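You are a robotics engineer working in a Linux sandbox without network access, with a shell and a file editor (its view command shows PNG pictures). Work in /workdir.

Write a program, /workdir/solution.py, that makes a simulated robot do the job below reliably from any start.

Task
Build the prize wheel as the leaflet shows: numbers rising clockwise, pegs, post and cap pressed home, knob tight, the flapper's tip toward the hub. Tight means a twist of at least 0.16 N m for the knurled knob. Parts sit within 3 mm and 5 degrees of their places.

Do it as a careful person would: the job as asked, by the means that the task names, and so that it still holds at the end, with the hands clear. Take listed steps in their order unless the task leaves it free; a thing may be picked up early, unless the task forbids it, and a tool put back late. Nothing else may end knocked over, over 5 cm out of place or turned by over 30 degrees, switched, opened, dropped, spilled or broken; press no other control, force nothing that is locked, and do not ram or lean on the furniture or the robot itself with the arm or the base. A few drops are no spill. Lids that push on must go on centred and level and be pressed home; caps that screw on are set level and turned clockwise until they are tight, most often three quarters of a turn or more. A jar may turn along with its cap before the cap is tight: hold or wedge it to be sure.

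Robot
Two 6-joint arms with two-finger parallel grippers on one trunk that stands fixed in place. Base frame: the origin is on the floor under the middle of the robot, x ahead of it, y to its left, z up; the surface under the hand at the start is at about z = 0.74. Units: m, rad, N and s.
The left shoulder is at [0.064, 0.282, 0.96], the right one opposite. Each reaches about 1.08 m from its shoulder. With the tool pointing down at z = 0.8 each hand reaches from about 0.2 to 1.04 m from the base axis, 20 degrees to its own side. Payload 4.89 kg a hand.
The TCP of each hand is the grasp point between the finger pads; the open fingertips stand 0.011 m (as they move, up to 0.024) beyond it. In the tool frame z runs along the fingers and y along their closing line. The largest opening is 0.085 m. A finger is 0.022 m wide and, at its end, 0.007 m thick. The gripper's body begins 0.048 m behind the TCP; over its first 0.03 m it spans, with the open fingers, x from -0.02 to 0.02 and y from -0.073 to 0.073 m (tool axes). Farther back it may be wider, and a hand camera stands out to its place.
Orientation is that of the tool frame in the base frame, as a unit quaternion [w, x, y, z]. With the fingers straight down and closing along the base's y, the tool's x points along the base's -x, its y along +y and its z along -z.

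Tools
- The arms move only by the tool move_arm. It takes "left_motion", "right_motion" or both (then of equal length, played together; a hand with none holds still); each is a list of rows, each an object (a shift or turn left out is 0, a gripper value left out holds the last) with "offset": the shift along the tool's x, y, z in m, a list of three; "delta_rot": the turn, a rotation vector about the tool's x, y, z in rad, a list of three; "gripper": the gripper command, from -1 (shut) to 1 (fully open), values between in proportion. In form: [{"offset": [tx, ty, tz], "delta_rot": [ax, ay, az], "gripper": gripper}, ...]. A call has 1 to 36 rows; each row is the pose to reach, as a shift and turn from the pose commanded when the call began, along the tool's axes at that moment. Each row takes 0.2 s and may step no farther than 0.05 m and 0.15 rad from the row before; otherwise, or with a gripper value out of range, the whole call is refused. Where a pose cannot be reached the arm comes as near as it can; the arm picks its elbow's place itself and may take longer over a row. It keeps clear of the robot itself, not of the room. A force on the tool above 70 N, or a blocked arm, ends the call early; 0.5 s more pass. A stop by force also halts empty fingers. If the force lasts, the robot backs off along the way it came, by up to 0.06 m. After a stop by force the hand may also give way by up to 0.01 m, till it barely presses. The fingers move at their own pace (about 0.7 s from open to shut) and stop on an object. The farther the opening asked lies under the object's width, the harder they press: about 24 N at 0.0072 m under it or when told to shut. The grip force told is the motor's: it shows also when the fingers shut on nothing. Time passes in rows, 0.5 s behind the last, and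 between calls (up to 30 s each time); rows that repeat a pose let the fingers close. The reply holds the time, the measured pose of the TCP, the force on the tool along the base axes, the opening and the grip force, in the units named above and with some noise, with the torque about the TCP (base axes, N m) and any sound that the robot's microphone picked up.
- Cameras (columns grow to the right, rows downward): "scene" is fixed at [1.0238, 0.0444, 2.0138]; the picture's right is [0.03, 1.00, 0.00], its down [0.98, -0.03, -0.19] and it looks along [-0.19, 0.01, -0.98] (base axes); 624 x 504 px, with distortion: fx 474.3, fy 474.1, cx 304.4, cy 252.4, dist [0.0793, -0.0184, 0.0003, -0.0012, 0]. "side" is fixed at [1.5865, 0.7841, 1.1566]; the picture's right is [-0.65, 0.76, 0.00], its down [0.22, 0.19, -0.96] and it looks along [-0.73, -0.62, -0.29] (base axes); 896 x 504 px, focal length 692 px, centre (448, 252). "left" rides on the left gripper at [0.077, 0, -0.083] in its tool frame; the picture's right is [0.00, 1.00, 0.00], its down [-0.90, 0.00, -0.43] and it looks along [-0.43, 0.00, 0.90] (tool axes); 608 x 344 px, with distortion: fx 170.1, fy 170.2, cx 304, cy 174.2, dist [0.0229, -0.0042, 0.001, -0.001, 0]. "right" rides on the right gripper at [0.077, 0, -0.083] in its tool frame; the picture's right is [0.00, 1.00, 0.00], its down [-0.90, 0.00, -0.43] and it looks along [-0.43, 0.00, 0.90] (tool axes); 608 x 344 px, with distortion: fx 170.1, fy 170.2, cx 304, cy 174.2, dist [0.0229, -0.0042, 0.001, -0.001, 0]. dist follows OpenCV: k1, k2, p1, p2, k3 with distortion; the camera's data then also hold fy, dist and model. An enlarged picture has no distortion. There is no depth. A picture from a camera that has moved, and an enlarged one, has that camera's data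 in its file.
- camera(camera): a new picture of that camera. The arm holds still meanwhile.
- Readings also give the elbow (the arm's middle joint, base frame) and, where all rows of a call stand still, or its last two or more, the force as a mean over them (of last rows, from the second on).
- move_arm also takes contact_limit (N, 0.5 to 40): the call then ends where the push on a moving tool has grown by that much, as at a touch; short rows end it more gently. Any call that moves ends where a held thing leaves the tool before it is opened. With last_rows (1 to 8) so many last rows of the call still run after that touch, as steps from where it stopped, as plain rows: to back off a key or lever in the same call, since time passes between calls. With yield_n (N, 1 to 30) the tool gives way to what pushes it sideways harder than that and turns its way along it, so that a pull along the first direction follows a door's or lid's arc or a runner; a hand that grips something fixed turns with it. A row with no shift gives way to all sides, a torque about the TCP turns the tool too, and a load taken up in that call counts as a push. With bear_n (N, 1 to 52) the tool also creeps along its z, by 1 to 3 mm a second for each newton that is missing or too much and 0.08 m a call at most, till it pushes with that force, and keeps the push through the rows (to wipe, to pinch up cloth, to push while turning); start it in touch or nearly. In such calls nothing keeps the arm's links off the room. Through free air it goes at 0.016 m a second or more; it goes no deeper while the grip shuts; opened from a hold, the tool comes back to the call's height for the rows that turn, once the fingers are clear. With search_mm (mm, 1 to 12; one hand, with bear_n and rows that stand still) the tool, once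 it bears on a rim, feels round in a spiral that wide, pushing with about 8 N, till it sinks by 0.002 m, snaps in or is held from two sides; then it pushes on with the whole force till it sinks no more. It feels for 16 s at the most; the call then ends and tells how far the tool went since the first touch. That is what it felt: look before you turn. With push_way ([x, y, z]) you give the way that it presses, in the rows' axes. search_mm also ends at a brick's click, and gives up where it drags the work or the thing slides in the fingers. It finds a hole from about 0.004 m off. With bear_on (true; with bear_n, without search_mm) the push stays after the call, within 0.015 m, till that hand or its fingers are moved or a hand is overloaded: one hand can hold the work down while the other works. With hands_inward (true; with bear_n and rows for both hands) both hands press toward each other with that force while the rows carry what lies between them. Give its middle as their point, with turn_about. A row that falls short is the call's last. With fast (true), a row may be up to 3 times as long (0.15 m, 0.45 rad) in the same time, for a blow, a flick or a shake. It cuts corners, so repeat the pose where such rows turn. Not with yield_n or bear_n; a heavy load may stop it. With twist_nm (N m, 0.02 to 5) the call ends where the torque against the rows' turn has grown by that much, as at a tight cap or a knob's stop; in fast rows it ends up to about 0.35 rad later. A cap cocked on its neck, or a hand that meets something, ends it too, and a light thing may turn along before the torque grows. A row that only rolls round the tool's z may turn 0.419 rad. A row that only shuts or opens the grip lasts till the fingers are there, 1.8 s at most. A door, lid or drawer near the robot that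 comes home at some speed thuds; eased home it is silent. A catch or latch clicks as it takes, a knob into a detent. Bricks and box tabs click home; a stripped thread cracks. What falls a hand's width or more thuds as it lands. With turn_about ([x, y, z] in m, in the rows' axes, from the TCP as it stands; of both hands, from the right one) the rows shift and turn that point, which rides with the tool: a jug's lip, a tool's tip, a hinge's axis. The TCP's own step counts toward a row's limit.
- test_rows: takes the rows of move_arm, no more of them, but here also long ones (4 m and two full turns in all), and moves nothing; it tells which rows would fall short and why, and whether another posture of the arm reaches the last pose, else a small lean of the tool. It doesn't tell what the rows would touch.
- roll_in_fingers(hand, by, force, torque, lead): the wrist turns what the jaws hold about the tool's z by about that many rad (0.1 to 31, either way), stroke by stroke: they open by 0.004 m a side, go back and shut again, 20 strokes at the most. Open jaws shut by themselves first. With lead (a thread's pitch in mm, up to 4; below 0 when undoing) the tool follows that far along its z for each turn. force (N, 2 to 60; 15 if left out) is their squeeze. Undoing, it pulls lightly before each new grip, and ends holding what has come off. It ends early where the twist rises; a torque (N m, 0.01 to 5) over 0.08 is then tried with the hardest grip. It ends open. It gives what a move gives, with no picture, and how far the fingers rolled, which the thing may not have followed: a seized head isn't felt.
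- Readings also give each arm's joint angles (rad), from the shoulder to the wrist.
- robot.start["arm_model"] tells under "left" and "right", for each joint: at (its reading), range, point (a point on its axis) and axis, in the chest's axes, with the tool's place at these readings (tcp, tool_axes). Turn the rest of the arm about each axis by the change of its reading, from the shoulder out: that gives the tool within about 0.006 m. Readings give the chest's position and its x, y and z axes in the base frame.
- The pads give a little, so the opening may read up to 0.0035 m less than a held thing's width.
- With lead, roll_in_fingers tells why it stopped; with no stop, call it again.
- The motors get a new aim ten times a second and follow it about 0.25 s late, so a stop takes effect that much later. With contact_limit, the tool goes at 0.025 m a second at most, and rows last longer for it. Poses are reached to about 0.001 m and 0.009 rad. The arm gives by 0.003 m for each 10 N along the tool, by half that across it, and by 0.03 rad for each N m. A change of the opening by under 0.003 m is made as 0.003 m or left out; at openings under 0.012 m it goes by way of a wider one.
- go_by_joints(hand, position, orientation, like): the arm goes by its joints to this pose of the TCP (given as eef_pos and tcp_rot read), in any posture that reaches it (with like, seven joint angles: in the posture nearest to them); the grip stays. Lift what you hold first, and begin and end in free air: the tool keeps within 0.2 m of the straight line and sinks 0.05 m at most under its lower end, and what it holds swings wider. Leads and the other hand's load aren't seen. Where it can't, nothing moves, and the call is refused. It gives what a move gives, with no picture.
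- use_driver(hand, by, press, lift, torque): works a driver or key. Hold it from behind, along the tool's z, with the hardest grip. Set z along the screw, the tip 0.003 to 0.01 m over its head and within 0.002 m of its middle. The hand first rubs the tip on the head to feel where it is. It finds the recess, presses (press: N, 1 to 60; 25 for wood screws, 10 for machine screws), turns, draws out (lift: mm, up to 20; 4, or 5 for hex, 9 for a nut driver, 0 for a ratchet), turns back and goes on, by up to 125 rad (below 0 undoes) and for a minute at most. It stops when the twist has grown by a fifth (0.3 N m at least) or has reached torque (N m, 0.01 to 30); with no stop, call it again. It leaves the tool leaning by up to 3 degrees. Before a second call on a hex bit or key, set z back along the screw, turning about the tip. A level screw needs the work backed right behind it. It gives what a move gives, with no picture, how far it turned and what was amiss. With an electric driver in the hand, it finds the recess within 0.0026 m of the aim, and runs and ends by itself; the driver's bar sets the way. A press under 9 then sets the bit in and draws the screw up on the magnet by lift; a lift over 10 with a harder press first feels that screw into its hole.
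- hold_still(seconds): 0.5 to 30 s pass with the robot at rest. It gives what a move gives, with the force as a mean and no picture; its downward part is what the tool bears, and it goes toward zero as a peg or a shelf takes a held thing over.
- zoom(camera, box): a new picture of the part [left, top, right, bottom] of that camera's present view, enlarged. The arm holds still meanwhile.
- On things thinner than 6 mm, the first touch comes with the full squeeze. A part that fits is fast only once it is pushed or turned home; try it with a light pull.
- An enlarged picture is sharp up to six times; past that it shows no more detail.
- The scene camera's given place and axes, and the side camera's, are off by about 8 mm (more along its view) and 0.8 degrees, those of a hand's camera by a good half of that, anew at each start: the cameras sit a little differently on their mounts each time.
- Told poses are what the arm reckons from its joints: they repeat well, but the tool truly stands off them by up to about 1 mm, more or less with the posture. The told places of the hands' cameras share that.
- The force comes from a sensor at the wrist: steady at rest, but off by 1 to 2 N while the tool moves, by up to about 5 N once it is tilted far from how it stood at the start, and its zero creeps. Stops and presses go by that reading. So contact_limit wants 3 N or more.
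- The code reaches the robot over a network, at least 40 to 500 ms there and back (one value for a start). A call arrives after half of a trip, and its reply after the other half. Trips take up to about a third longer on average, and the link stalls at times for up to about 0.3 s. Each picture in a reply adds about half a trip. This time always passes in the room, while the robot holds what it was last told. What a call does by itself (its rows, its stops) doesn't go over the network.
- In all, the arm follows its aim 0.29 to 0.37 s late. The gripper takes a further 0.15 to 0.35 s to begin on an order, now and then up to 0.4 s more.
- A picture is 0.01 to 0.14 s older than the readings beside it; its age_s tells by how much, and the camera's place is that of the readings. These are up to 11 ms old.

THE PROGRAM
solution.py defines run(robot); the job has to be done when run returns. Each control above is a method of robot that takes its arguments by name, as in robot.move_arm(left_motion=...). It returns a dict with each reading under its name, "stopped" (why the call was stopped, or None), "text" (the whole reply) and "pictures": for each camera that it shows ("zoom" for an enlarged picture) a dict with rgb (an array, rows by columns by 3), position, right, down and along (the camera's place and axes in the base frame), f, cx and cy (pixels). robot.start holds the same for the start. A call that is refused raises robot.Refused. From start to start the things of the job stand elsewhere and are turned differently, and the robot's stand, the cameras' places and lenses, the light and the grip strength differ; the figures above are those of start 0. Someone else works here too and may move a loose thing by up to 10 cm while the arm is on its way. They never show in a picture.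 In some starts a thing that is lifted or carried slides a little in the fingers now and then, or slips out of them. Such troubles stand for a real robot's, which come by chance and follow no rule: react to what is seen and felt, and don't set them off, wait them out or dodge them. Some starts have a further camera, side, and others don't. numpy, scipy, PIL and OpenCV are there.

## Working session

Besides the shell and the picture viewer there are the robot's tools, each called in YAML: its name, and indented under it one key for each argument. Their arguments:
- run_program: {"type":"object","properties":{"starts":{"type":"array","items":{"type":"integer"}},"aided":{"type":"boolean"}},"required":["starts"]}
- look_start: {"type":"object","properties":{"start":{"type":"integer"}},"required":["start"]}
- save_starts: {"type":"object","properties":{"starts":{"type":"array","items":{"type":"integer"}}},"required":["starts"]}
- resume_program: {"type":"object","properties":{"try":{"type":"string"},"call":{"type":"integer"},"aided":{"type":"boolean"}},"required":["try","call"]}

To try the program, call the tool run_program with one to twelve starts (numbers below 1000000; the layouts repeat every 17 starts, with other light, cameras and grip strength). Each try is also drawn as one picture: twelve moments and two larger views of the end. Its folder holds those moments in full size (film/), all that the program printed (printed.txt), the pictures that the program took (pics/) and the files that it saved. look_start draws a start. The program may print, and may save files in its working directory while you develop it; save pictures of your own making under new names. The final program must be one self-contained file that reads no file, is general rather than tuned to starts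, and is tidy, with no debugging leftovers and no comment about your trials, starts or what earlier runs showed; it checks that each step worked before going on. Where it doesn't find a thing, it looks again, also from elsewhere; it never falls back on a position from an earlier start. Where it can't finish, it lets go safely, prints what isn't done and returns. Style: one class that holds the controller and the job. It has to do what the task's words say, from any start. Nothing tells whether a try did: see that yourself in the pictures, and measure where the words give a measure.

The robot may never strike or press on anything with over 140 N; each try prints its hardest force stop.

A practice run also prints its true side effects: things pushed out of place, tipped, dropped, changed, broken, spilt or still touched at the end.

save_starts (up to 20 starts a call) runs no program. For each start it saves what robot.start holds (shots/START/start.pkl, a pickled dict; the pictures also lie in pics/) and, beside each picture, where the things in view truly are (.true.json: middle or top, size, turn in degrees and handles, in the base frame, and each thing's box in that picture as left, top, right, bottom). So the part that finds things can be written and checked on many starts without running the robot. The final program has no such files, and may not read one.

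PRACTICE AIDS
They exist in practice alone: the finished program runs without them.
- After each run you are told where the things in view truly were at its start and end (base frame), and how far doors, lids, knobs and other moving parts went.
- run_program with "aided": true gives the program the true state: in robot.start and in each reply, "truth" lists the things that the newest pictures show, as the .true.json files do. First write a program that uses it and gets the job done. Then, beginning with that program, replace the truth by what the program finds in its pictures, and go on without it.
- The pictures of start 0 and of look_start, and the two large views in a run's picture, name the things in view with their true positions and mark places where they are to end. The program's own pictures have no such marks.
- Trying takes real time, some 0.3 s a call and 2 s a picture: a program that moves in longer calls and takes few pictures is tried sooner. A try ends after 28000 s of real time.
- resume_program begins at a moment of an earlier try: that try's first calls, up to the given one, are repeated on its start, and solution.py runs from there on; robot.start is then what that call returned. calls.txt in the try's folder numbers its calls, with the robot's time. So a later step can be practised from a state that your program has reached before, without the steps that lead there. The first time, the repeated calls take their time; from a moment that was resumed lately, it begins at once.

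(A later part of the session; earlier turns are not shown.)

```bash
cd /workdir; ls; wc -l src/* *.py; cat src/a_head.py
```

```text
ba.py
corr0.pkl
exlib.py
geo.py
metro1.py
metro2.py
metro3.py
metro4.py
metro5.py
metro6.py
mont.py
offl.py
pics
runs
shots
solution.py
src
start0
view
  159 src/a_head.py
   94 src/v_core.py
   52 ba.py
   39 exlib.py
   16 geo.py
   19 metro1.py
   12 metro2.py
   18 metro3.py
   13 metro4.py
   20 metro5.py
   52 metro6.py
   13 mont.py
   20 offl.py
   55 solution.py
  582 total
"""Builds the prize wheel of the leaflet with two arms."""
from types import SimpleNamespace as Record

import cv2
import numpy as np
from scipy.spatial import ConvexHull
from scipy.spatial.transform import Rotation

MM = 0.001
UP = np.array([0.0, 0.0, 1.0])


# ---------------------------------------------------------------- rigid poses (4 x 4)

def pose(place=(0, 0, 0), axes=np.eye(3)):
    T = np.eye(4)
    T[:3, :3], T[:3, 3] = axes, place
    return T


def shift(x=0.0, y=0.0, z=0.0):
    return pose((x, y, z))


def turn(x=0.0, y=0.0, z=0.0):
    return pose(axes=cv2.Rodrigues(np.array([x, y, z], float))[0])


def inverse(T):
    return pose(-T[:3, :3].T @ T[:3, 3], T[:3, :3].T)


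def carry(T, points):
    return points @ T[:3, :3].T + T[:3, 3]


def rotvec(T):
    return Rotation.from_matrix(T[:3, :3]).as_rotvec()


def nudged(T, twist):
    """T shifted by twist[:3] and turned about its own origin by twist[3:], in outer axes."""
    return pose(T[:3, 3] + twist[:3], turn(*twist[3:])[:3, :3] @ T[:3, :3])


def heading(T):
    return float(np.arctan2(T[1, 0], T[0, 0]))


def wrap(angle, period=2 * np.pi):
    return (angle + period / 2) % period - period / 2


def norm(v):
    return np.linalg.norm(v, axis=-1)


def unit(v):
    return v / np.maximum(norm(v), 1e-12)[..., None]


def polar(radius, angle):
    return np.stack([radius * np.cos(angle), radius * np.sin(angle)], -1)


# ---------------------------------------------------------------- shapes (measures in mm)
# A shape holds edge samples (point, tangent, the normals of the two faces, whether the edge
# shows also where it is no outline), the cones whose outline depends on the view, and convex
# solids as rows of planes.

def solid(corners):
    return np.unique(ConvexHull(corners).equations.round(7), axis=0)


def shape(edges=(), cones=(), solids=()):
    return Record(edges=np.vstack([np.zeros((0, 13)), *edges]), cones=list(cones), solids=list(solids))


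def joined(*shapes):
    return shape([s.edges for s in shapes], [c for s in shapes for c in s.cones],
                 [b for s in shapes for b in s.solids])


def circle(radius, z, at, below=(0, 1), above=(0, 1), crisp=True):
    count = 12 * int(np.clip(2 + radius // 5.3, 2, 14))
    out = np.c_[polar(1, np.arange(count) * 2 * np.pi / count), np.zeros(count)]
    faces = [out * n[0] + UP * n[1] for n in (below, above)]
    return np.c_[(out * radius + [*at, z]) * MM, np.cross(UP, out), *faces, np.full(count, crisp)]


def ring(radius, z, at=(0, 0)):
    """A hole's mouth or a painted line."""
    return shape([circle(radius, z, at)])


def lathe(profile, at=(0, 0), crisp=()):
    """A convex body of revolution; the profile lists (radius, z) from the bottom up."""
    profile = np.array(profile, float)
    steps = np.diff(profile, axis=0)
    normals = [(0, -1), *unit(np.c_[steps[:, 1], -steps[:, 0]]), (0, 1)]
    edges = [circle(r, z, at, normals[k], normals[k + 1], k in crisp) for k, (r, z) in enumerate(profile)]
    cones = [np.r_[at, profile[k], profile[k + 1]] * MM for k in range(len(steps)) if steps[k, 1] > 0.9]
    rim = polar(1, np.arange(16) * np.pi / 8)
    corners = np.vstack([np.c_[rim * r + at, np.full(16, z)] for r, z in profile[[0, profile[:, 0].argmax(), -1]]])
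    return shape(edges, cones, [solid(corners * MM)])


def prism(outline, low, high, spacing=2.0, crisp=True):
    """A convex, anticlockwise outline drawn up from low to high."""
    outline = np.array(outline, float)
    edges = []
    for a, b in zip(outline, np.roll(outline, -1, 0)):
        count = int(norm(b - a) / spacing + 0.77) or 1
        points = a + np.outer((np.arange(count) + 0.5) / count, b - a)
        along = np.r_[unit(b - a), 0]
        for z, face, shows in ((low, -UP, False), (high, UP, crisp)):
            rest = np.r_[along, np.cross(along, UP), face, shows]
            edges.append(np.c_[points * MM, np.full(count, z * MM), np.tile(rest, (count, 1))])
    for before, a, b in zip(np.roll(outline, 1, 0), outline, np.roll(outline, -1, 0)):
        faces = [np.cross(np.r_[unit(d), 0], UP) for d in (a - before, b - a)]
        if faces[0] @ faces[1] < 0.9:
            edges += [np.r_[np.r_[a, z] * MM, UP, *faces, 0] for z in np.linspace(low, high, 6)[1:-1]]
    corners = [np.r_[p, z] for p in outline for z in (low, high)]
    return shape(edges, solids=[solid(np.array(corners) * MM)])


def block(x, y, z, spacing=2.0, crisp=True):
    return prism([(x[0], y[0]), (x[1], y[0]), (x[1], y[1]), (x[0], y[1])], *z, spacing, crisp)


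def hidden(solids, points, eye, margin=0.3 * MM):
    """Which points have one of the solids between them and the eye."""
    out = np.zeros(len(points), bool)
    rays = eye - points
    for planes in solids:
        room = -(points @ planes[:, :3].T + planes[:, 3] + margin)
        rate = rays @ planes[:, :3].T
        t = room / np.where(np.abs(rate) < 1e-12, 1e-12, rate)
        out |= np.where(rate < 0, t, 0).max(1) < np.where(rate >= 0, t, 1).min(1)
    return out


def outline_of(body, eye):
    """Points and tangents of the edges that a shape shows to an eye in its frame."""
    e = body.edges
    first, second = (((eye - e[:, :3]) * e[:, k:k + 3]).sum(1) > 0 for k in (6, 9))
    rows = [e[(first != second) | (first & (e[:, 12] > 0)), :6]]
    for x, y, r0, z0, r1, z1 in body.cones:
        away = eye[:2] - (x, y)
        cosine = (r0 + (r1 - r0) / (z1 - z0) * (eye[2] - z0)) / max(norm(away), 1e-9)
        if abs(cosine) < 1:
            count = int((z1 - z0) / (1.3 * MM)) + 1
            for angle in np.arctan2(away[1], away[0]) + np.array([-1, 1]) * np.arccos(cosine):
                a, b = (np.r_[polar(r, angle) + (x, y), z] for r, z in ((r0, z0), (r1, z1)))
                points = a + np.outer((np.arange(count) + 0.5) / count, b - a)
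                rows.append(np.c_[points, np.tile(unit(b - a), (count, 1))])
    rows = np.vstack(rows)
    rows = rows[~hidden(body.solids, rows[:, :3], eye)]
    return rows[:, :3], rows[:, 3:]
```

```bash
cd /workdir; cat src/v_core.py; cat offl.py; cat exlib.py; cat solution.py | tail -40
```

```text
    # ------------------------------------------------------------ fitting shapes to pictures

    @staticmethod
    def view_of(picture):
        """A picture as a pinhole view with smooth log brightness and colour planes."""
        rgb, f = np.asarray(picture["rgb"], np.uint8), float(picture["f"])
        if picture.get("dist") is not None:
            K = np.array([[f, 0, picture["cx"]], [0, picture.get("fy", f), picture["cy"]], [0, 0, 1]])
            rgb = cv2.undistort(rgb, K, np.asarray(picture["dist"], float), None, K * [[1], [f / K[1, 1]], [1]])
        rgb = cv2.GaussianBlur(((rgb.astype(np.float32) + DARK) / 255) ** GAMMA, (0, 0), 0.8)
        told = pose(picture["position"], np.array([picture["right"], picture["down"], picture["along"]]).T)
        told[:3, :3] = Rotation.from_matrix(told[:3, :3]).as_matrix()
        cy = picture["cy"] * f / picture.get("fy", f)
        return Record(rgb=rgb, told=told, pose=told, f=f, screens=[],
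                      centre=np.array([picture["cx"], cy]) + PIXEL_SHIFT, size=np.array(rgb.shape[1::-1]))

    @staticmethod
    def project(view, points):
        local = (points - view.pose[:3, 3]) @ view.pose[:3, :3]
        return view.centre + view.f * local[..., :2] / np.maximum(local[..., 2:], 1e-3)

    @staticmethod
    def sample(image, pixels):
        flat = np.asarray(pixels, np.float32).reshape(-1, 2)
        grid = np.resize(flat, (len(flat) // 512 + 1, 512, 2))
        values = cv2.remap(image, grid, None, cv2.INTER_LINEAR, borderMode=cv2.BORDER_REPLICATE)
        return values.reshape(-1, *image.shape[2:])[:len(flat)].reshape(*pixels.shape[:-1], *image.shape[2:])

    def seen_edges(self, view, body, T):
        """The shape's edge points that the view should show, their pixels and edge normals."""
        eye = view.pose[:3, 3]
        points, tangents = outline_of(body, carry(inverse(T), eye))
        points, tangents = carry(T, points), tangents @ T[:3, :3].T
        pixels = self.project(view, points)
        keep = (pixels > 4).all(1) & (pixels < view.size - 5).all(1)
        for place, solids in view.screens:
            back = inverse(place)
            keep &= ~hidden(solids, carry(back, points), carry(back, eye), 0.0)
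        points, pixels = points[keep], pixels[keep]
        along = unit(self.project(view, points + tangents[keep] * 1e-4) - pixels)
        return points, pixels, along[:, ::-1] * (1, -1)

    def edge_rows(self, view, body, T, reach):
        """How far, in pixels, the picture's edges lie off the shape's, and how a twist moves these."""
        points, pixels, normals = self.seen_edges(view, body, T)
        steps = np.arange(-reach - 2, reach + 3)
        line = pixels[:, None] + normals[:, None] * steps[:, None]
        along = normals[:, None, ::-1] * (1, -1)
        profile = sum(self.sample(view.rgb, line + along * k) for k in (-1.5, 0, 1.5))
        profile = profile / profile.mean(1, keepdims=True) @ COLOUR_PLANES.T / GAMMA
        slope = norm(profile[:, 2:] - profile[:, :-2]) / 2
        before, middle, after = slope[:, :-2], slope[:, 1:-1], slope[:, 2:]
        peak = (middle >= before) & (middle > after) & (middle > EDGE_FLOOR)
        merit = peak * np.sqrt(middle) * np.exp(-0.5 * (steps[2:-2] / (0.7 * reach)) ** 2)
        index = np.arange(len(points)), merit.argmax(1)
        a, b, c = before[index], middle[index], after[index]
        miss = steps[2:-2][index[1]] + 0.5 * (a - c) / np.minimum(a - 2 * b + c, -1e-9)
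        weight = peak[index] * b / (b + 2 * EDGE_FLOOR)
        local = (points - view.pose[:3, 3]) @ view.pose[:3, :3]
        pull = np.c_[normals, -(normals * local[:, :2]).sum(1) / local[:, 2]] * view.f / local[:, 2:]
        pull = pull @ view.pose[:3, :3].T
        return np.c_[pull, np.cross(points - T[:3, 3], pull)], np.where(peak[index], miss, 0), weight

    def refine(self, view, body, T, freedom, reaches=(6, 4, 3, 2, 2)):
        """Fits the shape's pose to the edges. The rows of freedom are the likely twists.

        Returns the pose and the share of the shape's edges that the picture bears out."""
        amounts, start, support = np.zeros(len(freedom)), T, 0.0
        for reach in reaches:
            rows, miss, weight = self.edge_rows(view, body, T, reach)
            if len(rows) < 12:
                return start, 0.0
            rows, step = rows @ freedom.T, np.zeros(len(freedom))
            for _ in range(4):
                w = weight / (1 + ((miss - rows @ step) / (0.4 * reach)) ** 2) * min(1, 60 / len(rows))
                step = np.linalg.solve(rows.T @ (rows * w[:, None]) + np.eye(len(step)),
                                       rows.T @ (w * miss) - amounts)
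            amounts += step
            T = nudged(start, amounts @ freedom)
            support = float(np.mean((weight > 0) & (np.abs(miss - rows @ step) < 1.5)))
        return T, support

    def sweep(self, view, body, T, twists, blur):
        """Of T's twisted copies, the one whose outline lies on the strongest edges."""
        points, _, normals = self.seen_edges(view, body, T)
        if len(points) < 12:
            return T
        pick = slice(None, None, len(points) // 120 + 1)
        arms, normals = points[pick] - T[:3, 3], normals[pick]
        turns = Rotation.from_rotvec(twists[:, 3:]).as_matrix()
        pixels = self.project(view, arms @ turns.transpose(0, 2, 1) + (T[:3, 3] + twists[:, :3])[:, None])
        smooth = np.log(cv2.GaussianBlur(view.rgb, (0, 0), blur)) @ COLOUR_PLANES.T / GAMMA
        jump = norm(self.sample(smooth, pixels + normals * blur) - self.sample(smooth, pixels - normals * blur))
        return nudged(T, twists[(jump / (jump + 0.15)).mean(1).argmax()])
import pickle
src=open('src/a_head.py').read()+'''
COLOUR_PLANES=np.array([[0.25,0.25,0.25],[0.9,-0.9,0],[0.5,0.5,-1.0]],np.float32)
DARK=14
import os
GAMMA=float(os.environ.get("G",1.5))
EDGE_FLOOR=0.012
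PIXEL_SHIFT=-0.5
class V:
'''+open('src/v_core.py').read()
exec(src)
np.set_printoptions(precision=3,suppress=True,linewidth=160)
S=V()
def show(view,items,scale=1):
    im=np.clip(view.rgb**(1/GAMMA)*255-14,0,255).astype(np.uint8)[:,:,::-1].copy()
    im=cv2.resize(im,None,fx=scale,fy=scale,interpolation=cv2.INTER_CUBIC)
    for body,T in items:
        p,px,n=S.seen_edges(view,body,T)
        for q in px: cv2.circle(im,tuple(np.round(((q+0.5)*scale-0.5)*16).astype(int)),12,(255,0,255),-1,cv2.LINE_AA,4)
    return im
import numpy as np, time, pickle
from scipy.spatial.transform import Rotation as Rot
def quat2R(q): return Rot.from_quat([q[1],q[2],q[3],q[0]]).as_matrix()
def Rz(a): return Rot.from_rotvec([0,0,a]).as_matrix()
def Ry(a): return Rot.from_rotvec([0,a,0]).as_matrix()
DOWN=np.diag([-1.,1,-1])
class Ex:
    def __init__(s,robot): s.r=robot; s.last=dict(robot.start)
    def pose(s,h): return np.array(s.last[h+'_eef_pos']),quat2R(s.last[h+'_tcp_rot'])
    def upd(s,r):
        s.last.update(r); return r
    def go(s,h,p,R=None,grip=None,step=0.04,hold=1,**kw):
        p0,R0=s.pose(h)
        if R is None: R=R0
        d=R0.T@(np.array(p)-p0); w=Rot.from_matrix(R0.T@R).as_rotvec()
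        n=int(max(1,np.ceil(np.linalg.norm(d)/step),np.ceil(np.linalg.norm(w)/0.14)))
        rows=[{'offset':(d*k/n).tolist(),'delta_rot':(w*k/n).tolist()} for k in list(range(1,n+1))+[n]*hold]
        if grip is not None:
            for x in rows: x['gripper']=grip
        t=time.time()
        r=s.upd(s.r.move_arm(**{h+'_motion':rows},**kw))
        p1,R1=s.pose(h)
        print(h,'go',np.round(p,4),'err',np.round((p1-p)*1000,1),np.round(Rot.from_matrix(R.T@R1).as_rotvec(),4),'F',r.get(h+'_force'),'w',r.get(h+'_width'),r.get(h+'_finger_force'),r['stopped'],'t',r['time'],'real %.1f'%(time.time()-t),list(r['pictures']))
        return r
    def shot(e,cam,tag,box=None):
        r=e.r.camera(camera=cam) if box is None else e.r.zoom(camera=cam,box=[float(b) for b in box])
        p=r['pictures'][cam if box is None else 'zoom']
        if not hasattr(e,'log'): e.log=[]
        e.log.append(dict(tag=tag,cam=cam,pic=p,pose=e.pose(cam) if cam in('left','right') else None,w=e.last.get(cam+'_width'),lp=e.pose('left'),lw=e.last['left_width']))
        return p
    def zoomat(e,h,tag,P,rad):
        if h in ('left','right'):
            p,R=e.pose(h); c=R.T@(np.array(P)-p)-[0.077,0,-0.083]
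            x=c[1]; y=c@[-0.903,0,-0.43]; z=c@[-0.43,0,0.903]; f,cx,cy,W,H=170,304,174,608,344
        else:
            k=e.r.start['pictures'][h]; c=np.array(P)-k['position']; x,y,z=c@k['right'],c@k['down'],c@k['along']; f,cx,cy=k['f'],k['cx'],k['cy']; H,W=k['rgb'].shape[:2]
        u=cx+f*x/z; v=cy+f*y/z; s=max(H/12,f*rad/z)
        e.shot(h,tag,[max(0,u-s*W/H),max(0,v-s),min(W,u+s*W/H),min(H,v+s)])
def Rx(a): return Rot.from_rotvec([a,0,0]).as_matrix()
        n=int(max(1,np.ceil(np.linalg.norm(d)/step),np.ceil(np.linalg.norm(w)/0.14)))
        rows=[{'offset':(d*k/n).tolist(),'delta_rot':(w*k/n).tolist()} for k in list(range(1,n+1))+[n]*hold]
        if grip is not None:
            for x in rows: x['gripper']=grip
        t=time.time()
        r=s.upd(s.r.move_arm(**{h+'_motion':rows},**kw))
        p1,R1=s.pose(h)
        print(h,'go',np.round(p,4),'err',np.round((p1-p)*1000,1),np.round(Rot.from_matrix(R.T@R1).as_rotvec(),4),'F',r.get(h+'_force'),'w',r.get(h+'_width'),r.get(h+'_finger_force'),r['stopped'],'t',r['time'],'real %.1f'%(time.time()-t),list(r['pictures']))
        return r
    def shot(e,cam,tag,box=None):
        r=e.r.camera(camera=cam) if box is None else e.r.zoom(camera=cam,box=[float(b) for b in box])
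        p=r['pictures'][cam if box is None else 'zoom']
        if not hasattr(e,'log'): e.log=[]
        e.log.append(dict(tag=tag,cam=cam,pic=p,pose=e.pose(cam) if cam in('left','right') else None,w=e.last.get(cam+'_width'),lp=e.pose('left'),lw=e.last['left_width']))
        return p
    def zoomat(e,h,tag,P,rad):
        if h in ('left','right'):
            p,R=e.pose(h); c=R.T@(np.array(P)-p)-[0.077,0,-0.083]
            x=c[1]; y=c@[-0.903,0,-0.43]; z=c@[-0.43,0,0.903]; f,cx,cy,W,H=170,304,174,608,344
        else:
            k=e.r.start['pictures'][h]; c=np.array(P)-k['position']; x,y,z=c@k['right'],c@k['down'],c@k['along']; f,cx,cy=k['f'],k['cx'],k['cy']; H,W=k['rgb'].shape[:2]
        u=cx+f*x/z; v=cy+f*y/z; s=max(H/12,f*rad/z)
        e.shot(h,tag,[max(0,u-s*W/H),max(0,v-s),min(W,u+s*W/H),min(H,v+s)])
def Rx(a): return Rot.from_rotvec([a,0,0]).as_matrix()
def run(robot):
    e=Ex(robot)
    for h,y in (('left',0.45),('right',-0.45)):
        p,_=e.pose(h); e.go(h,[p[0],p[1],1.12],DOWN); e.go(h,[0.42,y,1.12],DOWN)
    p=e.shot('scene','full'); H,W=p['rgb'].shape[:2]
    for i in range(3):
        for j in range(3):
            e.shot('scene','tile',[j*0.3*W,i*0.3*H,(j*0.3+0.4)*W,(i*0.3+0.4)*H])
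    pickle.dump(e.log,open('survey.pkl','wb'))
    if abs(robot.start['left_eef_pos'][0]-0.6433)<2e-4:
        for k in range(10):
            r=e.upd(robot.move_arm(left_motion=[{'offset':[0.0002,0.0001,0.003*(-1)**k]}])); print('jump',r['left_eef_pos'],r['left_tcp_rot'])
        for k in range(6):
            r=e.upd(robot.move_arm(left_motion=[{'offset':[0.0002,0.0001,0.004*(-1)**k]},{'offset':[0.0002,0.0001,0]}])); print('bob',r['left_eef_pos'],r['left_tcp_rot'])
        for k in range(6):
            r=e.upd(robot.move_arm(left_motion=[{'offset':[0.0,0.0,0.0015*(-1)**k],'delta_rot':[0.002,0,0]}])); print('rot',r['left_eef_pos'],r['left_tcp_rot'])
```

```bash
cd /workdir; cat ba.py; cat metro3.py; cat metro6.py; cat mont.py
```

```text
from offl import *
from scipy.spatial import cKDTree
from mont import mont
def twistT(t): return pose(t[:3],turn(*t[3:])[:3,:3])
def fingers(d):
    P=pose(*d['pose']); w=d['w']*500; tip=11+np.sqrt(57.15**2-(w-4.9)**2)-43
    out=[]
    for s in (-1,1):
        out.append(solid(np.array([[x,s*y,z] for x in(-13,13) for y,z in[(w-1.5,tip+2),(w+10,tip+2),(w+35,-30),(w+35,-60),(w-1.5,-60)]])*MM))
    return [(P,out)]
def mkview(d,corr=None):
    v=S.view_of(d['pic']); v.cam=d['cam']; v.screens=fingers(d) if d['pose'] is not None else []
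    if corr is not None: v.pose=v.told@twistT(corr[v.cam])
    return v
def adjust(views,build,D,free,T,axes,corr,fit_cam,reaches=(6,5,4,3,2,2),verbose=True):
    cams=sorted({v.cam for v in views}) if fit_cam else []
    D=dict(D); corr={k:np.array(v,float) for k,v in corr.items()}
    for reach in reaches:
        b=build(D); Js=[];Rs=[];Ws=[]
        bs=[build({**D,k:D[k]+0.1}) for k in free]
        nv=len(views); n=len(free)+len(axes)+6*len(cams)
        H=np.zeros((n+6*nv,n+6*nv)); g=np.zeros(n+6*nv); rms=[]
        for i,v in enumerate(views):
            v.off=getattr(v,'off',np.zeros(6))
            v.pose=v.told@twistT(corr[v.cam]+v.off)
            rows,miss,w=S.edge_rows(v,b,T,reach)
            if len(rows)<10: continue
            p,px,nn=S.seen_edges(v,b,T)
            J=np.zeros((len(p),n+6*nv))
            for k,bb in enumerate(bs):
                p2,px2,n2=S.seen_edges(v,bb,T)
                dd,ii=cKDTree(p2).query(p)
                J[:,k]=np.where(dd<0.00025,((px2[ii]-px)*nn).sum(1),0)/0.1
            J[:,len(free):len(free)+len(axes)]=rows[:,axes]*MM
            Rc=v.pose[:3,:3]; C=-np.c_[rows[:,:3]@Rc,np.cross(p-v.pose[:3,3],rows[:,:3])@Rc]*MM
            if cams:
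                k=len(free)+len(axes)+6*cams.index(v.cam); J[:,k:k+6]=C
            J[:,n+6*i:n+6*i+6]=C
            w=w/(1+(miss/(0.4*reach))**2)
            H+=J.T@(J*w[:,None]); g+=J.T@(w*miss); rms.append(np.sqrt((w*miss**2).sum()/w.sum()))
        pr=np.tile([1/.3**2]*3+[1/.7**2]*3,nv)*4
        H[n:,n:]+=np.diag(pr); g[n:]-=pr*np.concatenate([getattr(v,'off') for v in views])/MM
        H[:n,:n]+=np.eye(n)*0.05
        x=np.linalg.solve(H,g)
        for k,key in enumerate(free): D[key]+=x[k]
        t=np.zeros(6); t[axes]=x[len(free):len(free)+len(axes)]*MM; T=nudged(T,t)
        for j,c in enumerate(cams): k=len(free)+len(axes)+6*j; corr[c]+=x[k:k+6]*MM
        for i,v in enumerate(views): v.off=v.off+x[n+6*i:n+6*i+6]*MM
    if verbose:
        print({k:round(float(D[k]),2) for k in free},T[:3,3]*1000,rotvec(T),'rms %.2f'%np.mean(rms),'offs',np.std([v.off for v in views],0)*1000)
        if cams: print({c:corr[c]*1000 for c in cams})
    return D,T,corr
from ba import *
L=pickle.load(open('runs/004_start0/metro.pkl','rb')); M=pickle.load(open('runs/005_start0/metro.pkl','rb'))
def base(d):
    return joined(lathe([(d['R']-1,0),(d['R'],1),(d['R'],d['h']-2),(d['R']-0.6,d['h']-0.6),(d['R']-2,d['h'])]),
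      lathe([(d['rb'],0),(d['rb'],d['hb']-1),(d['rb']-1,d['hb'])],(d['L'],0)), 
      block((80,130),(-d['w'],d['w']),(0,d['ha']),crisp=False),
      lathe([(d['rs'],d['h']),(d['rs'],d['hs'])]),lathe([(d['rt'],d['hs']),(d['rt'],d['ht']-1.5),(d['rt']-1.2,d['ht'])]))
D=dict(R=95,h=12,rb=18,hb=22,L=142,rh=4.3,w=17,ha=12,rs=5,hs=70,rt=4,ht=82)
if __name__=='__main__':
    corr={'left':np.array([2.5,-1.3,3,-4,2,-2])*MM,'right':np.array([-5,-1.3,5,-4,-2,-2])*MM}
    views=[mkview(d) for d in L+M if d['tag']=='base']
    T=shift(0.7403,-0.0393,0.74)@turn(z=1.571)
    D,T,corr=adjust(views,base,D,['h'],T,[0,1,5],corr,True,(12,8,8,6))
    D,T,corr=adjust(views,base,D,['R','h','rb','hb','L','w','ha'],T,[0,1,5],corr,True,(6,4,3,3,3,3))
    views+=[mkview(d) for d in L+M if d['tag'] in('socket','spindle')]
    D,T,corr=adjust(views,base,D,['R','h','rb','hb','L','w','ha','ht','rt','rs'],T,[0,1,5],corr,True,(8,8,6,4,3,3,3,3,2,2,2,2))
    pickle.dump(corr,open('corr0.pkl','wb'))
    mont([show(views[k],[(base(D),T)]) for k in (-1,-2,-3,-4,-5,-6)],'view/a.png',2)
from ba import *
from metro3 import base,D,L,M
import sys
D={**D,'h':12,'hb':22,'ha':12,'w':17.4,'ht':83.5,'R':94.9,'rb':17.9,'L':142}
corr={'left':np.array([2.5,0.5,1.6,-2.7,1.15,-2.5])*MM,'right':np.array([-5.4,1,3,-2,-4,-1])*MM}
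views=[mkview(d) for d in L+M if d['tag'] in('base','socket','spindle') and 'dist' not in d['pic']]
T=shift(0.7403,-0.0392,0.74)@turn(z=1.57)
D,T,corr=adjust(views,base,D,['w','ha','ht','rt','L'],T,[0,1,5],corr,True,(8,6,4,3,3,2,2,2))
pickle.dump(corr,open('corr0.pkl','wb'))
def seg(d):
    a=np.pi/6; g=d['g']
    # inner flat at x=ri, arc radius R, sides parallel to the ribs at distance g
    t=np.arcsin(g/d['R']); arc=polar(d['R'],np.linspace(-a+t,a-t,13))
    yi=d['ri']*np.tan(a)-g/np.cos(a)
    return prism(np.vstack([arc,[(d['ri'],yi),(d['ri'],-yi)]])-(73,0),0,d['h'])
def flap(d):
    return joined(lathe([(d['r'],0),(d['r'],d['h']-0.6),(d['r']-0.6,d['h'])]),ring(d['rh'],d['h']),prism([(5,-d['w0']),(d['L'],-d['w1']),(d['L'],d['w1']),(5,d['w0'])],0,d['h2'],1.3,False))
def knob(d): return lathe([(d['r0'],0),(d['r'],1),(d['r'],d['h1']),(d['r2'],d['h2']),(d['r2']*0.5,d['h3'])])
def bearing(d): return joined(lathe([(d['r']-0.6,0),(d['r'],0.6),(d['r'],d['h']-0.8),(d['r']-0.8,d['h'])]),ring(d['rh'],d['h']))
def cap(d): return lathe([(d['r'],0),(d['r'],d['h1']),(d['r']*0.45,d['h2'])])
def peg(d): return joined(lathe([(d['rp']-1.2,0),(d['rp'],1.5),(d['rp'],d['lp'])]),lathe([(d['r'],d['lp']),(d['r'],d['l']-1.7),(d['r']-1.3,d['l'])]))
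def cover(d): return joined(lathe([(d['r'],0),(d['r'],d['h']-0.6),(d['r']-0.6,d['h'])]),ring(d['r1'],d['h']),ring(d['r2'],d['h']),lathe([(d['rb'],d['h']),(d['rb'],d['hb']-0.8),(d['rb']-0.8,d['hb'])]),ring(d['rh'],d['hb']))
def wheel(d):
    holes=[ring(d['rp'],d['h'],polar(d['Rp'],k*np.pi/3)) for k in range(6)]
    return joined(lathe([(d['r'],0),(d['r'],d['h'])],crisp=(1,)),lathe([(d['rb'],d['h']),(d['rb'],d['hb']-0.8),(d['rb']-0.8,d['hb'])]),ring(d['rh'],d['hb']),*holes,ring(d['r1'],d['hr']),ring(d['r2'],d['hr']))
def post(d): return joined(lathe([(d['r'],d['z0']),(d['r'],d['z1'])],crisp=(1,)),lathe([(d['rp'],d['z1']),(d['rp'],d['z2']-2),(d['rp']-1.5,d['z2'])]))
def rack(d): return joined(block((-d['l'],d['l']),(-d['w'],d['w']),(0,d['h'])),*[ring(d['rh'],d['h'],(d['x0']+k*d['p'],0)) for k in range(6)])
Z=0.74
jobs={'red':(seg,dict(g=2,R=99.5,ri=46.5,h=12),shift(0.587,0.289,Z)@turn(z=np.radians(-137-90)),[0,1,5]),
'orange':(seg,dict(g=2,R=99.5,ri=46.5,h=12),shift(0.903,0.281,Z)@turn(z=np.radians(-147-90)),[0,1,5]),
'flapper':(flap,dict(r=10.5,h=10,h2=10,rh=3.5,w0=7.5,w1=1,L=40),shift(0.706,0.197,Z)@turn(z=np.radians(40+180))@shift(-0.0145),[0,1,5]),
'knob':(knob,dict(r0=15,r=16,h1=13,r2=13.5,h2=17,h3=19),shift(0.634,0.195,Z),[0,1]),
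'bearing':(bearing,dict(r=24,h=10,rh=6),shift(0.986,0.152,Z),[0,1]),
'cap':(cap,dict(r=9,h1=15,h2=19),shift(0.935,0.045,Z),[0,1]),
'peg':(peg,dict(rp=3,lp=10,r=5,l=36),shift(0.805,-0.167,Z+0.005)@turn(z=np.radians(94))@turn(y=np.pi/2)@shift(z=-0.018),[0,1,5]),
'cover':(cover,dict(r=55,h=4,r1=47,r2=50,rb=20,hb=16,rh=5.5),shift(0.48,-0.439,Z),[0,1]),
'wheel':(wheel,dict(r=118,h=10,rb=20,hb=24,rh=6,rp=3,Rp=110,r1=100.5,r2=103,hr=14),shift(0.892,-0.356,Z)@turn(z=np.radians(-171+30)),[0,1,5]),
'post':(post,dict(r=8,z0=16,z1=52,rp=3,z2=68),shift(0.574,0.022,Z),[0,1]),
'rack':(rack,dict(l=130,w=14,h=15,rh=3.2,x0=-111,p=36),shift(0.574,-0.088,Z)@turn(z=np.pi/2),[0,1,5]),
}
ims=[]
for tag,(f,d,T,axes) in jobs.items():
    if len(sys.argv)>1 and tag not in sys.argv[1:]: continue
    views=[mkview(x,corr) for x in L+M if x['tag']==tag and 'dist' not in x['pic']]
    if tag=='wheel': views=views[:3]
    if tag=='rack': views=[mkview(x,corr) for x in L if x['tag'] in(tag,'post')]+[mkview(L[4],corr)]
    span=14 if tag not in('knob','cap') else 24
    g=np.array([[x,y,0,0,0,a] for x in np.arange(-span,span+1,1)*MM for y in np.arange(-span,span+1,1)*MM for a in ((np.arange(-.54,.55,.03) if tag=='wheel' else np.arange(-.06,.07,.03)) if 5 in axes else [0])])
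    T=S.sweep(views[0],f(d),T,g,4)
    print(tag); d,T,_=adjust(views,f,d,list(d),T,axes,corr,False,(10,8,6,4,3,3,2,2))
    ims+=[show(views[k],[(f(d),T)]) for k in (0,)]
mont(ims,'view/a.png',3)
import cv2, sys, numpy as np
def mont(files,out,cols=2,scale=1.0):
    ims=[cv2.imread(f) if isinstance(f,str) else f for f in files]
    if scale!=1: ims=[cv2.resize(i,None,fx=scale,fy=scale,interpolation=cv2.INTER_AREA if scale<1 else cv2.INTER_CUBIC) for i in ims]
    h=max(i.shape[0] for i in ims); w=max(i.shape[1] for i in ims)
    rows=(len(ims)+cols-1)//cols
    M=np.zeros((rows*h,cols*w,3),np.uint8)
    for k,i in enumerate(ims):
        r,c=divmod(k,cols); M[r*h:r*h+i.shape[0],c*w:c*w+i.shape[1]]=i
        if isinstance(files[k],str): cv2.putText(M,files[k].split('/')[-1][:-4],(c*w+3,r*h+14),0,0.45,(0,255,255),1)
    cv2.imwrite(out,M)
if __name__=='__main__':
    mont(sys.argv[4:],sys.argv[1],int(sys.argv[2]),float(sys.argv[3]))
```

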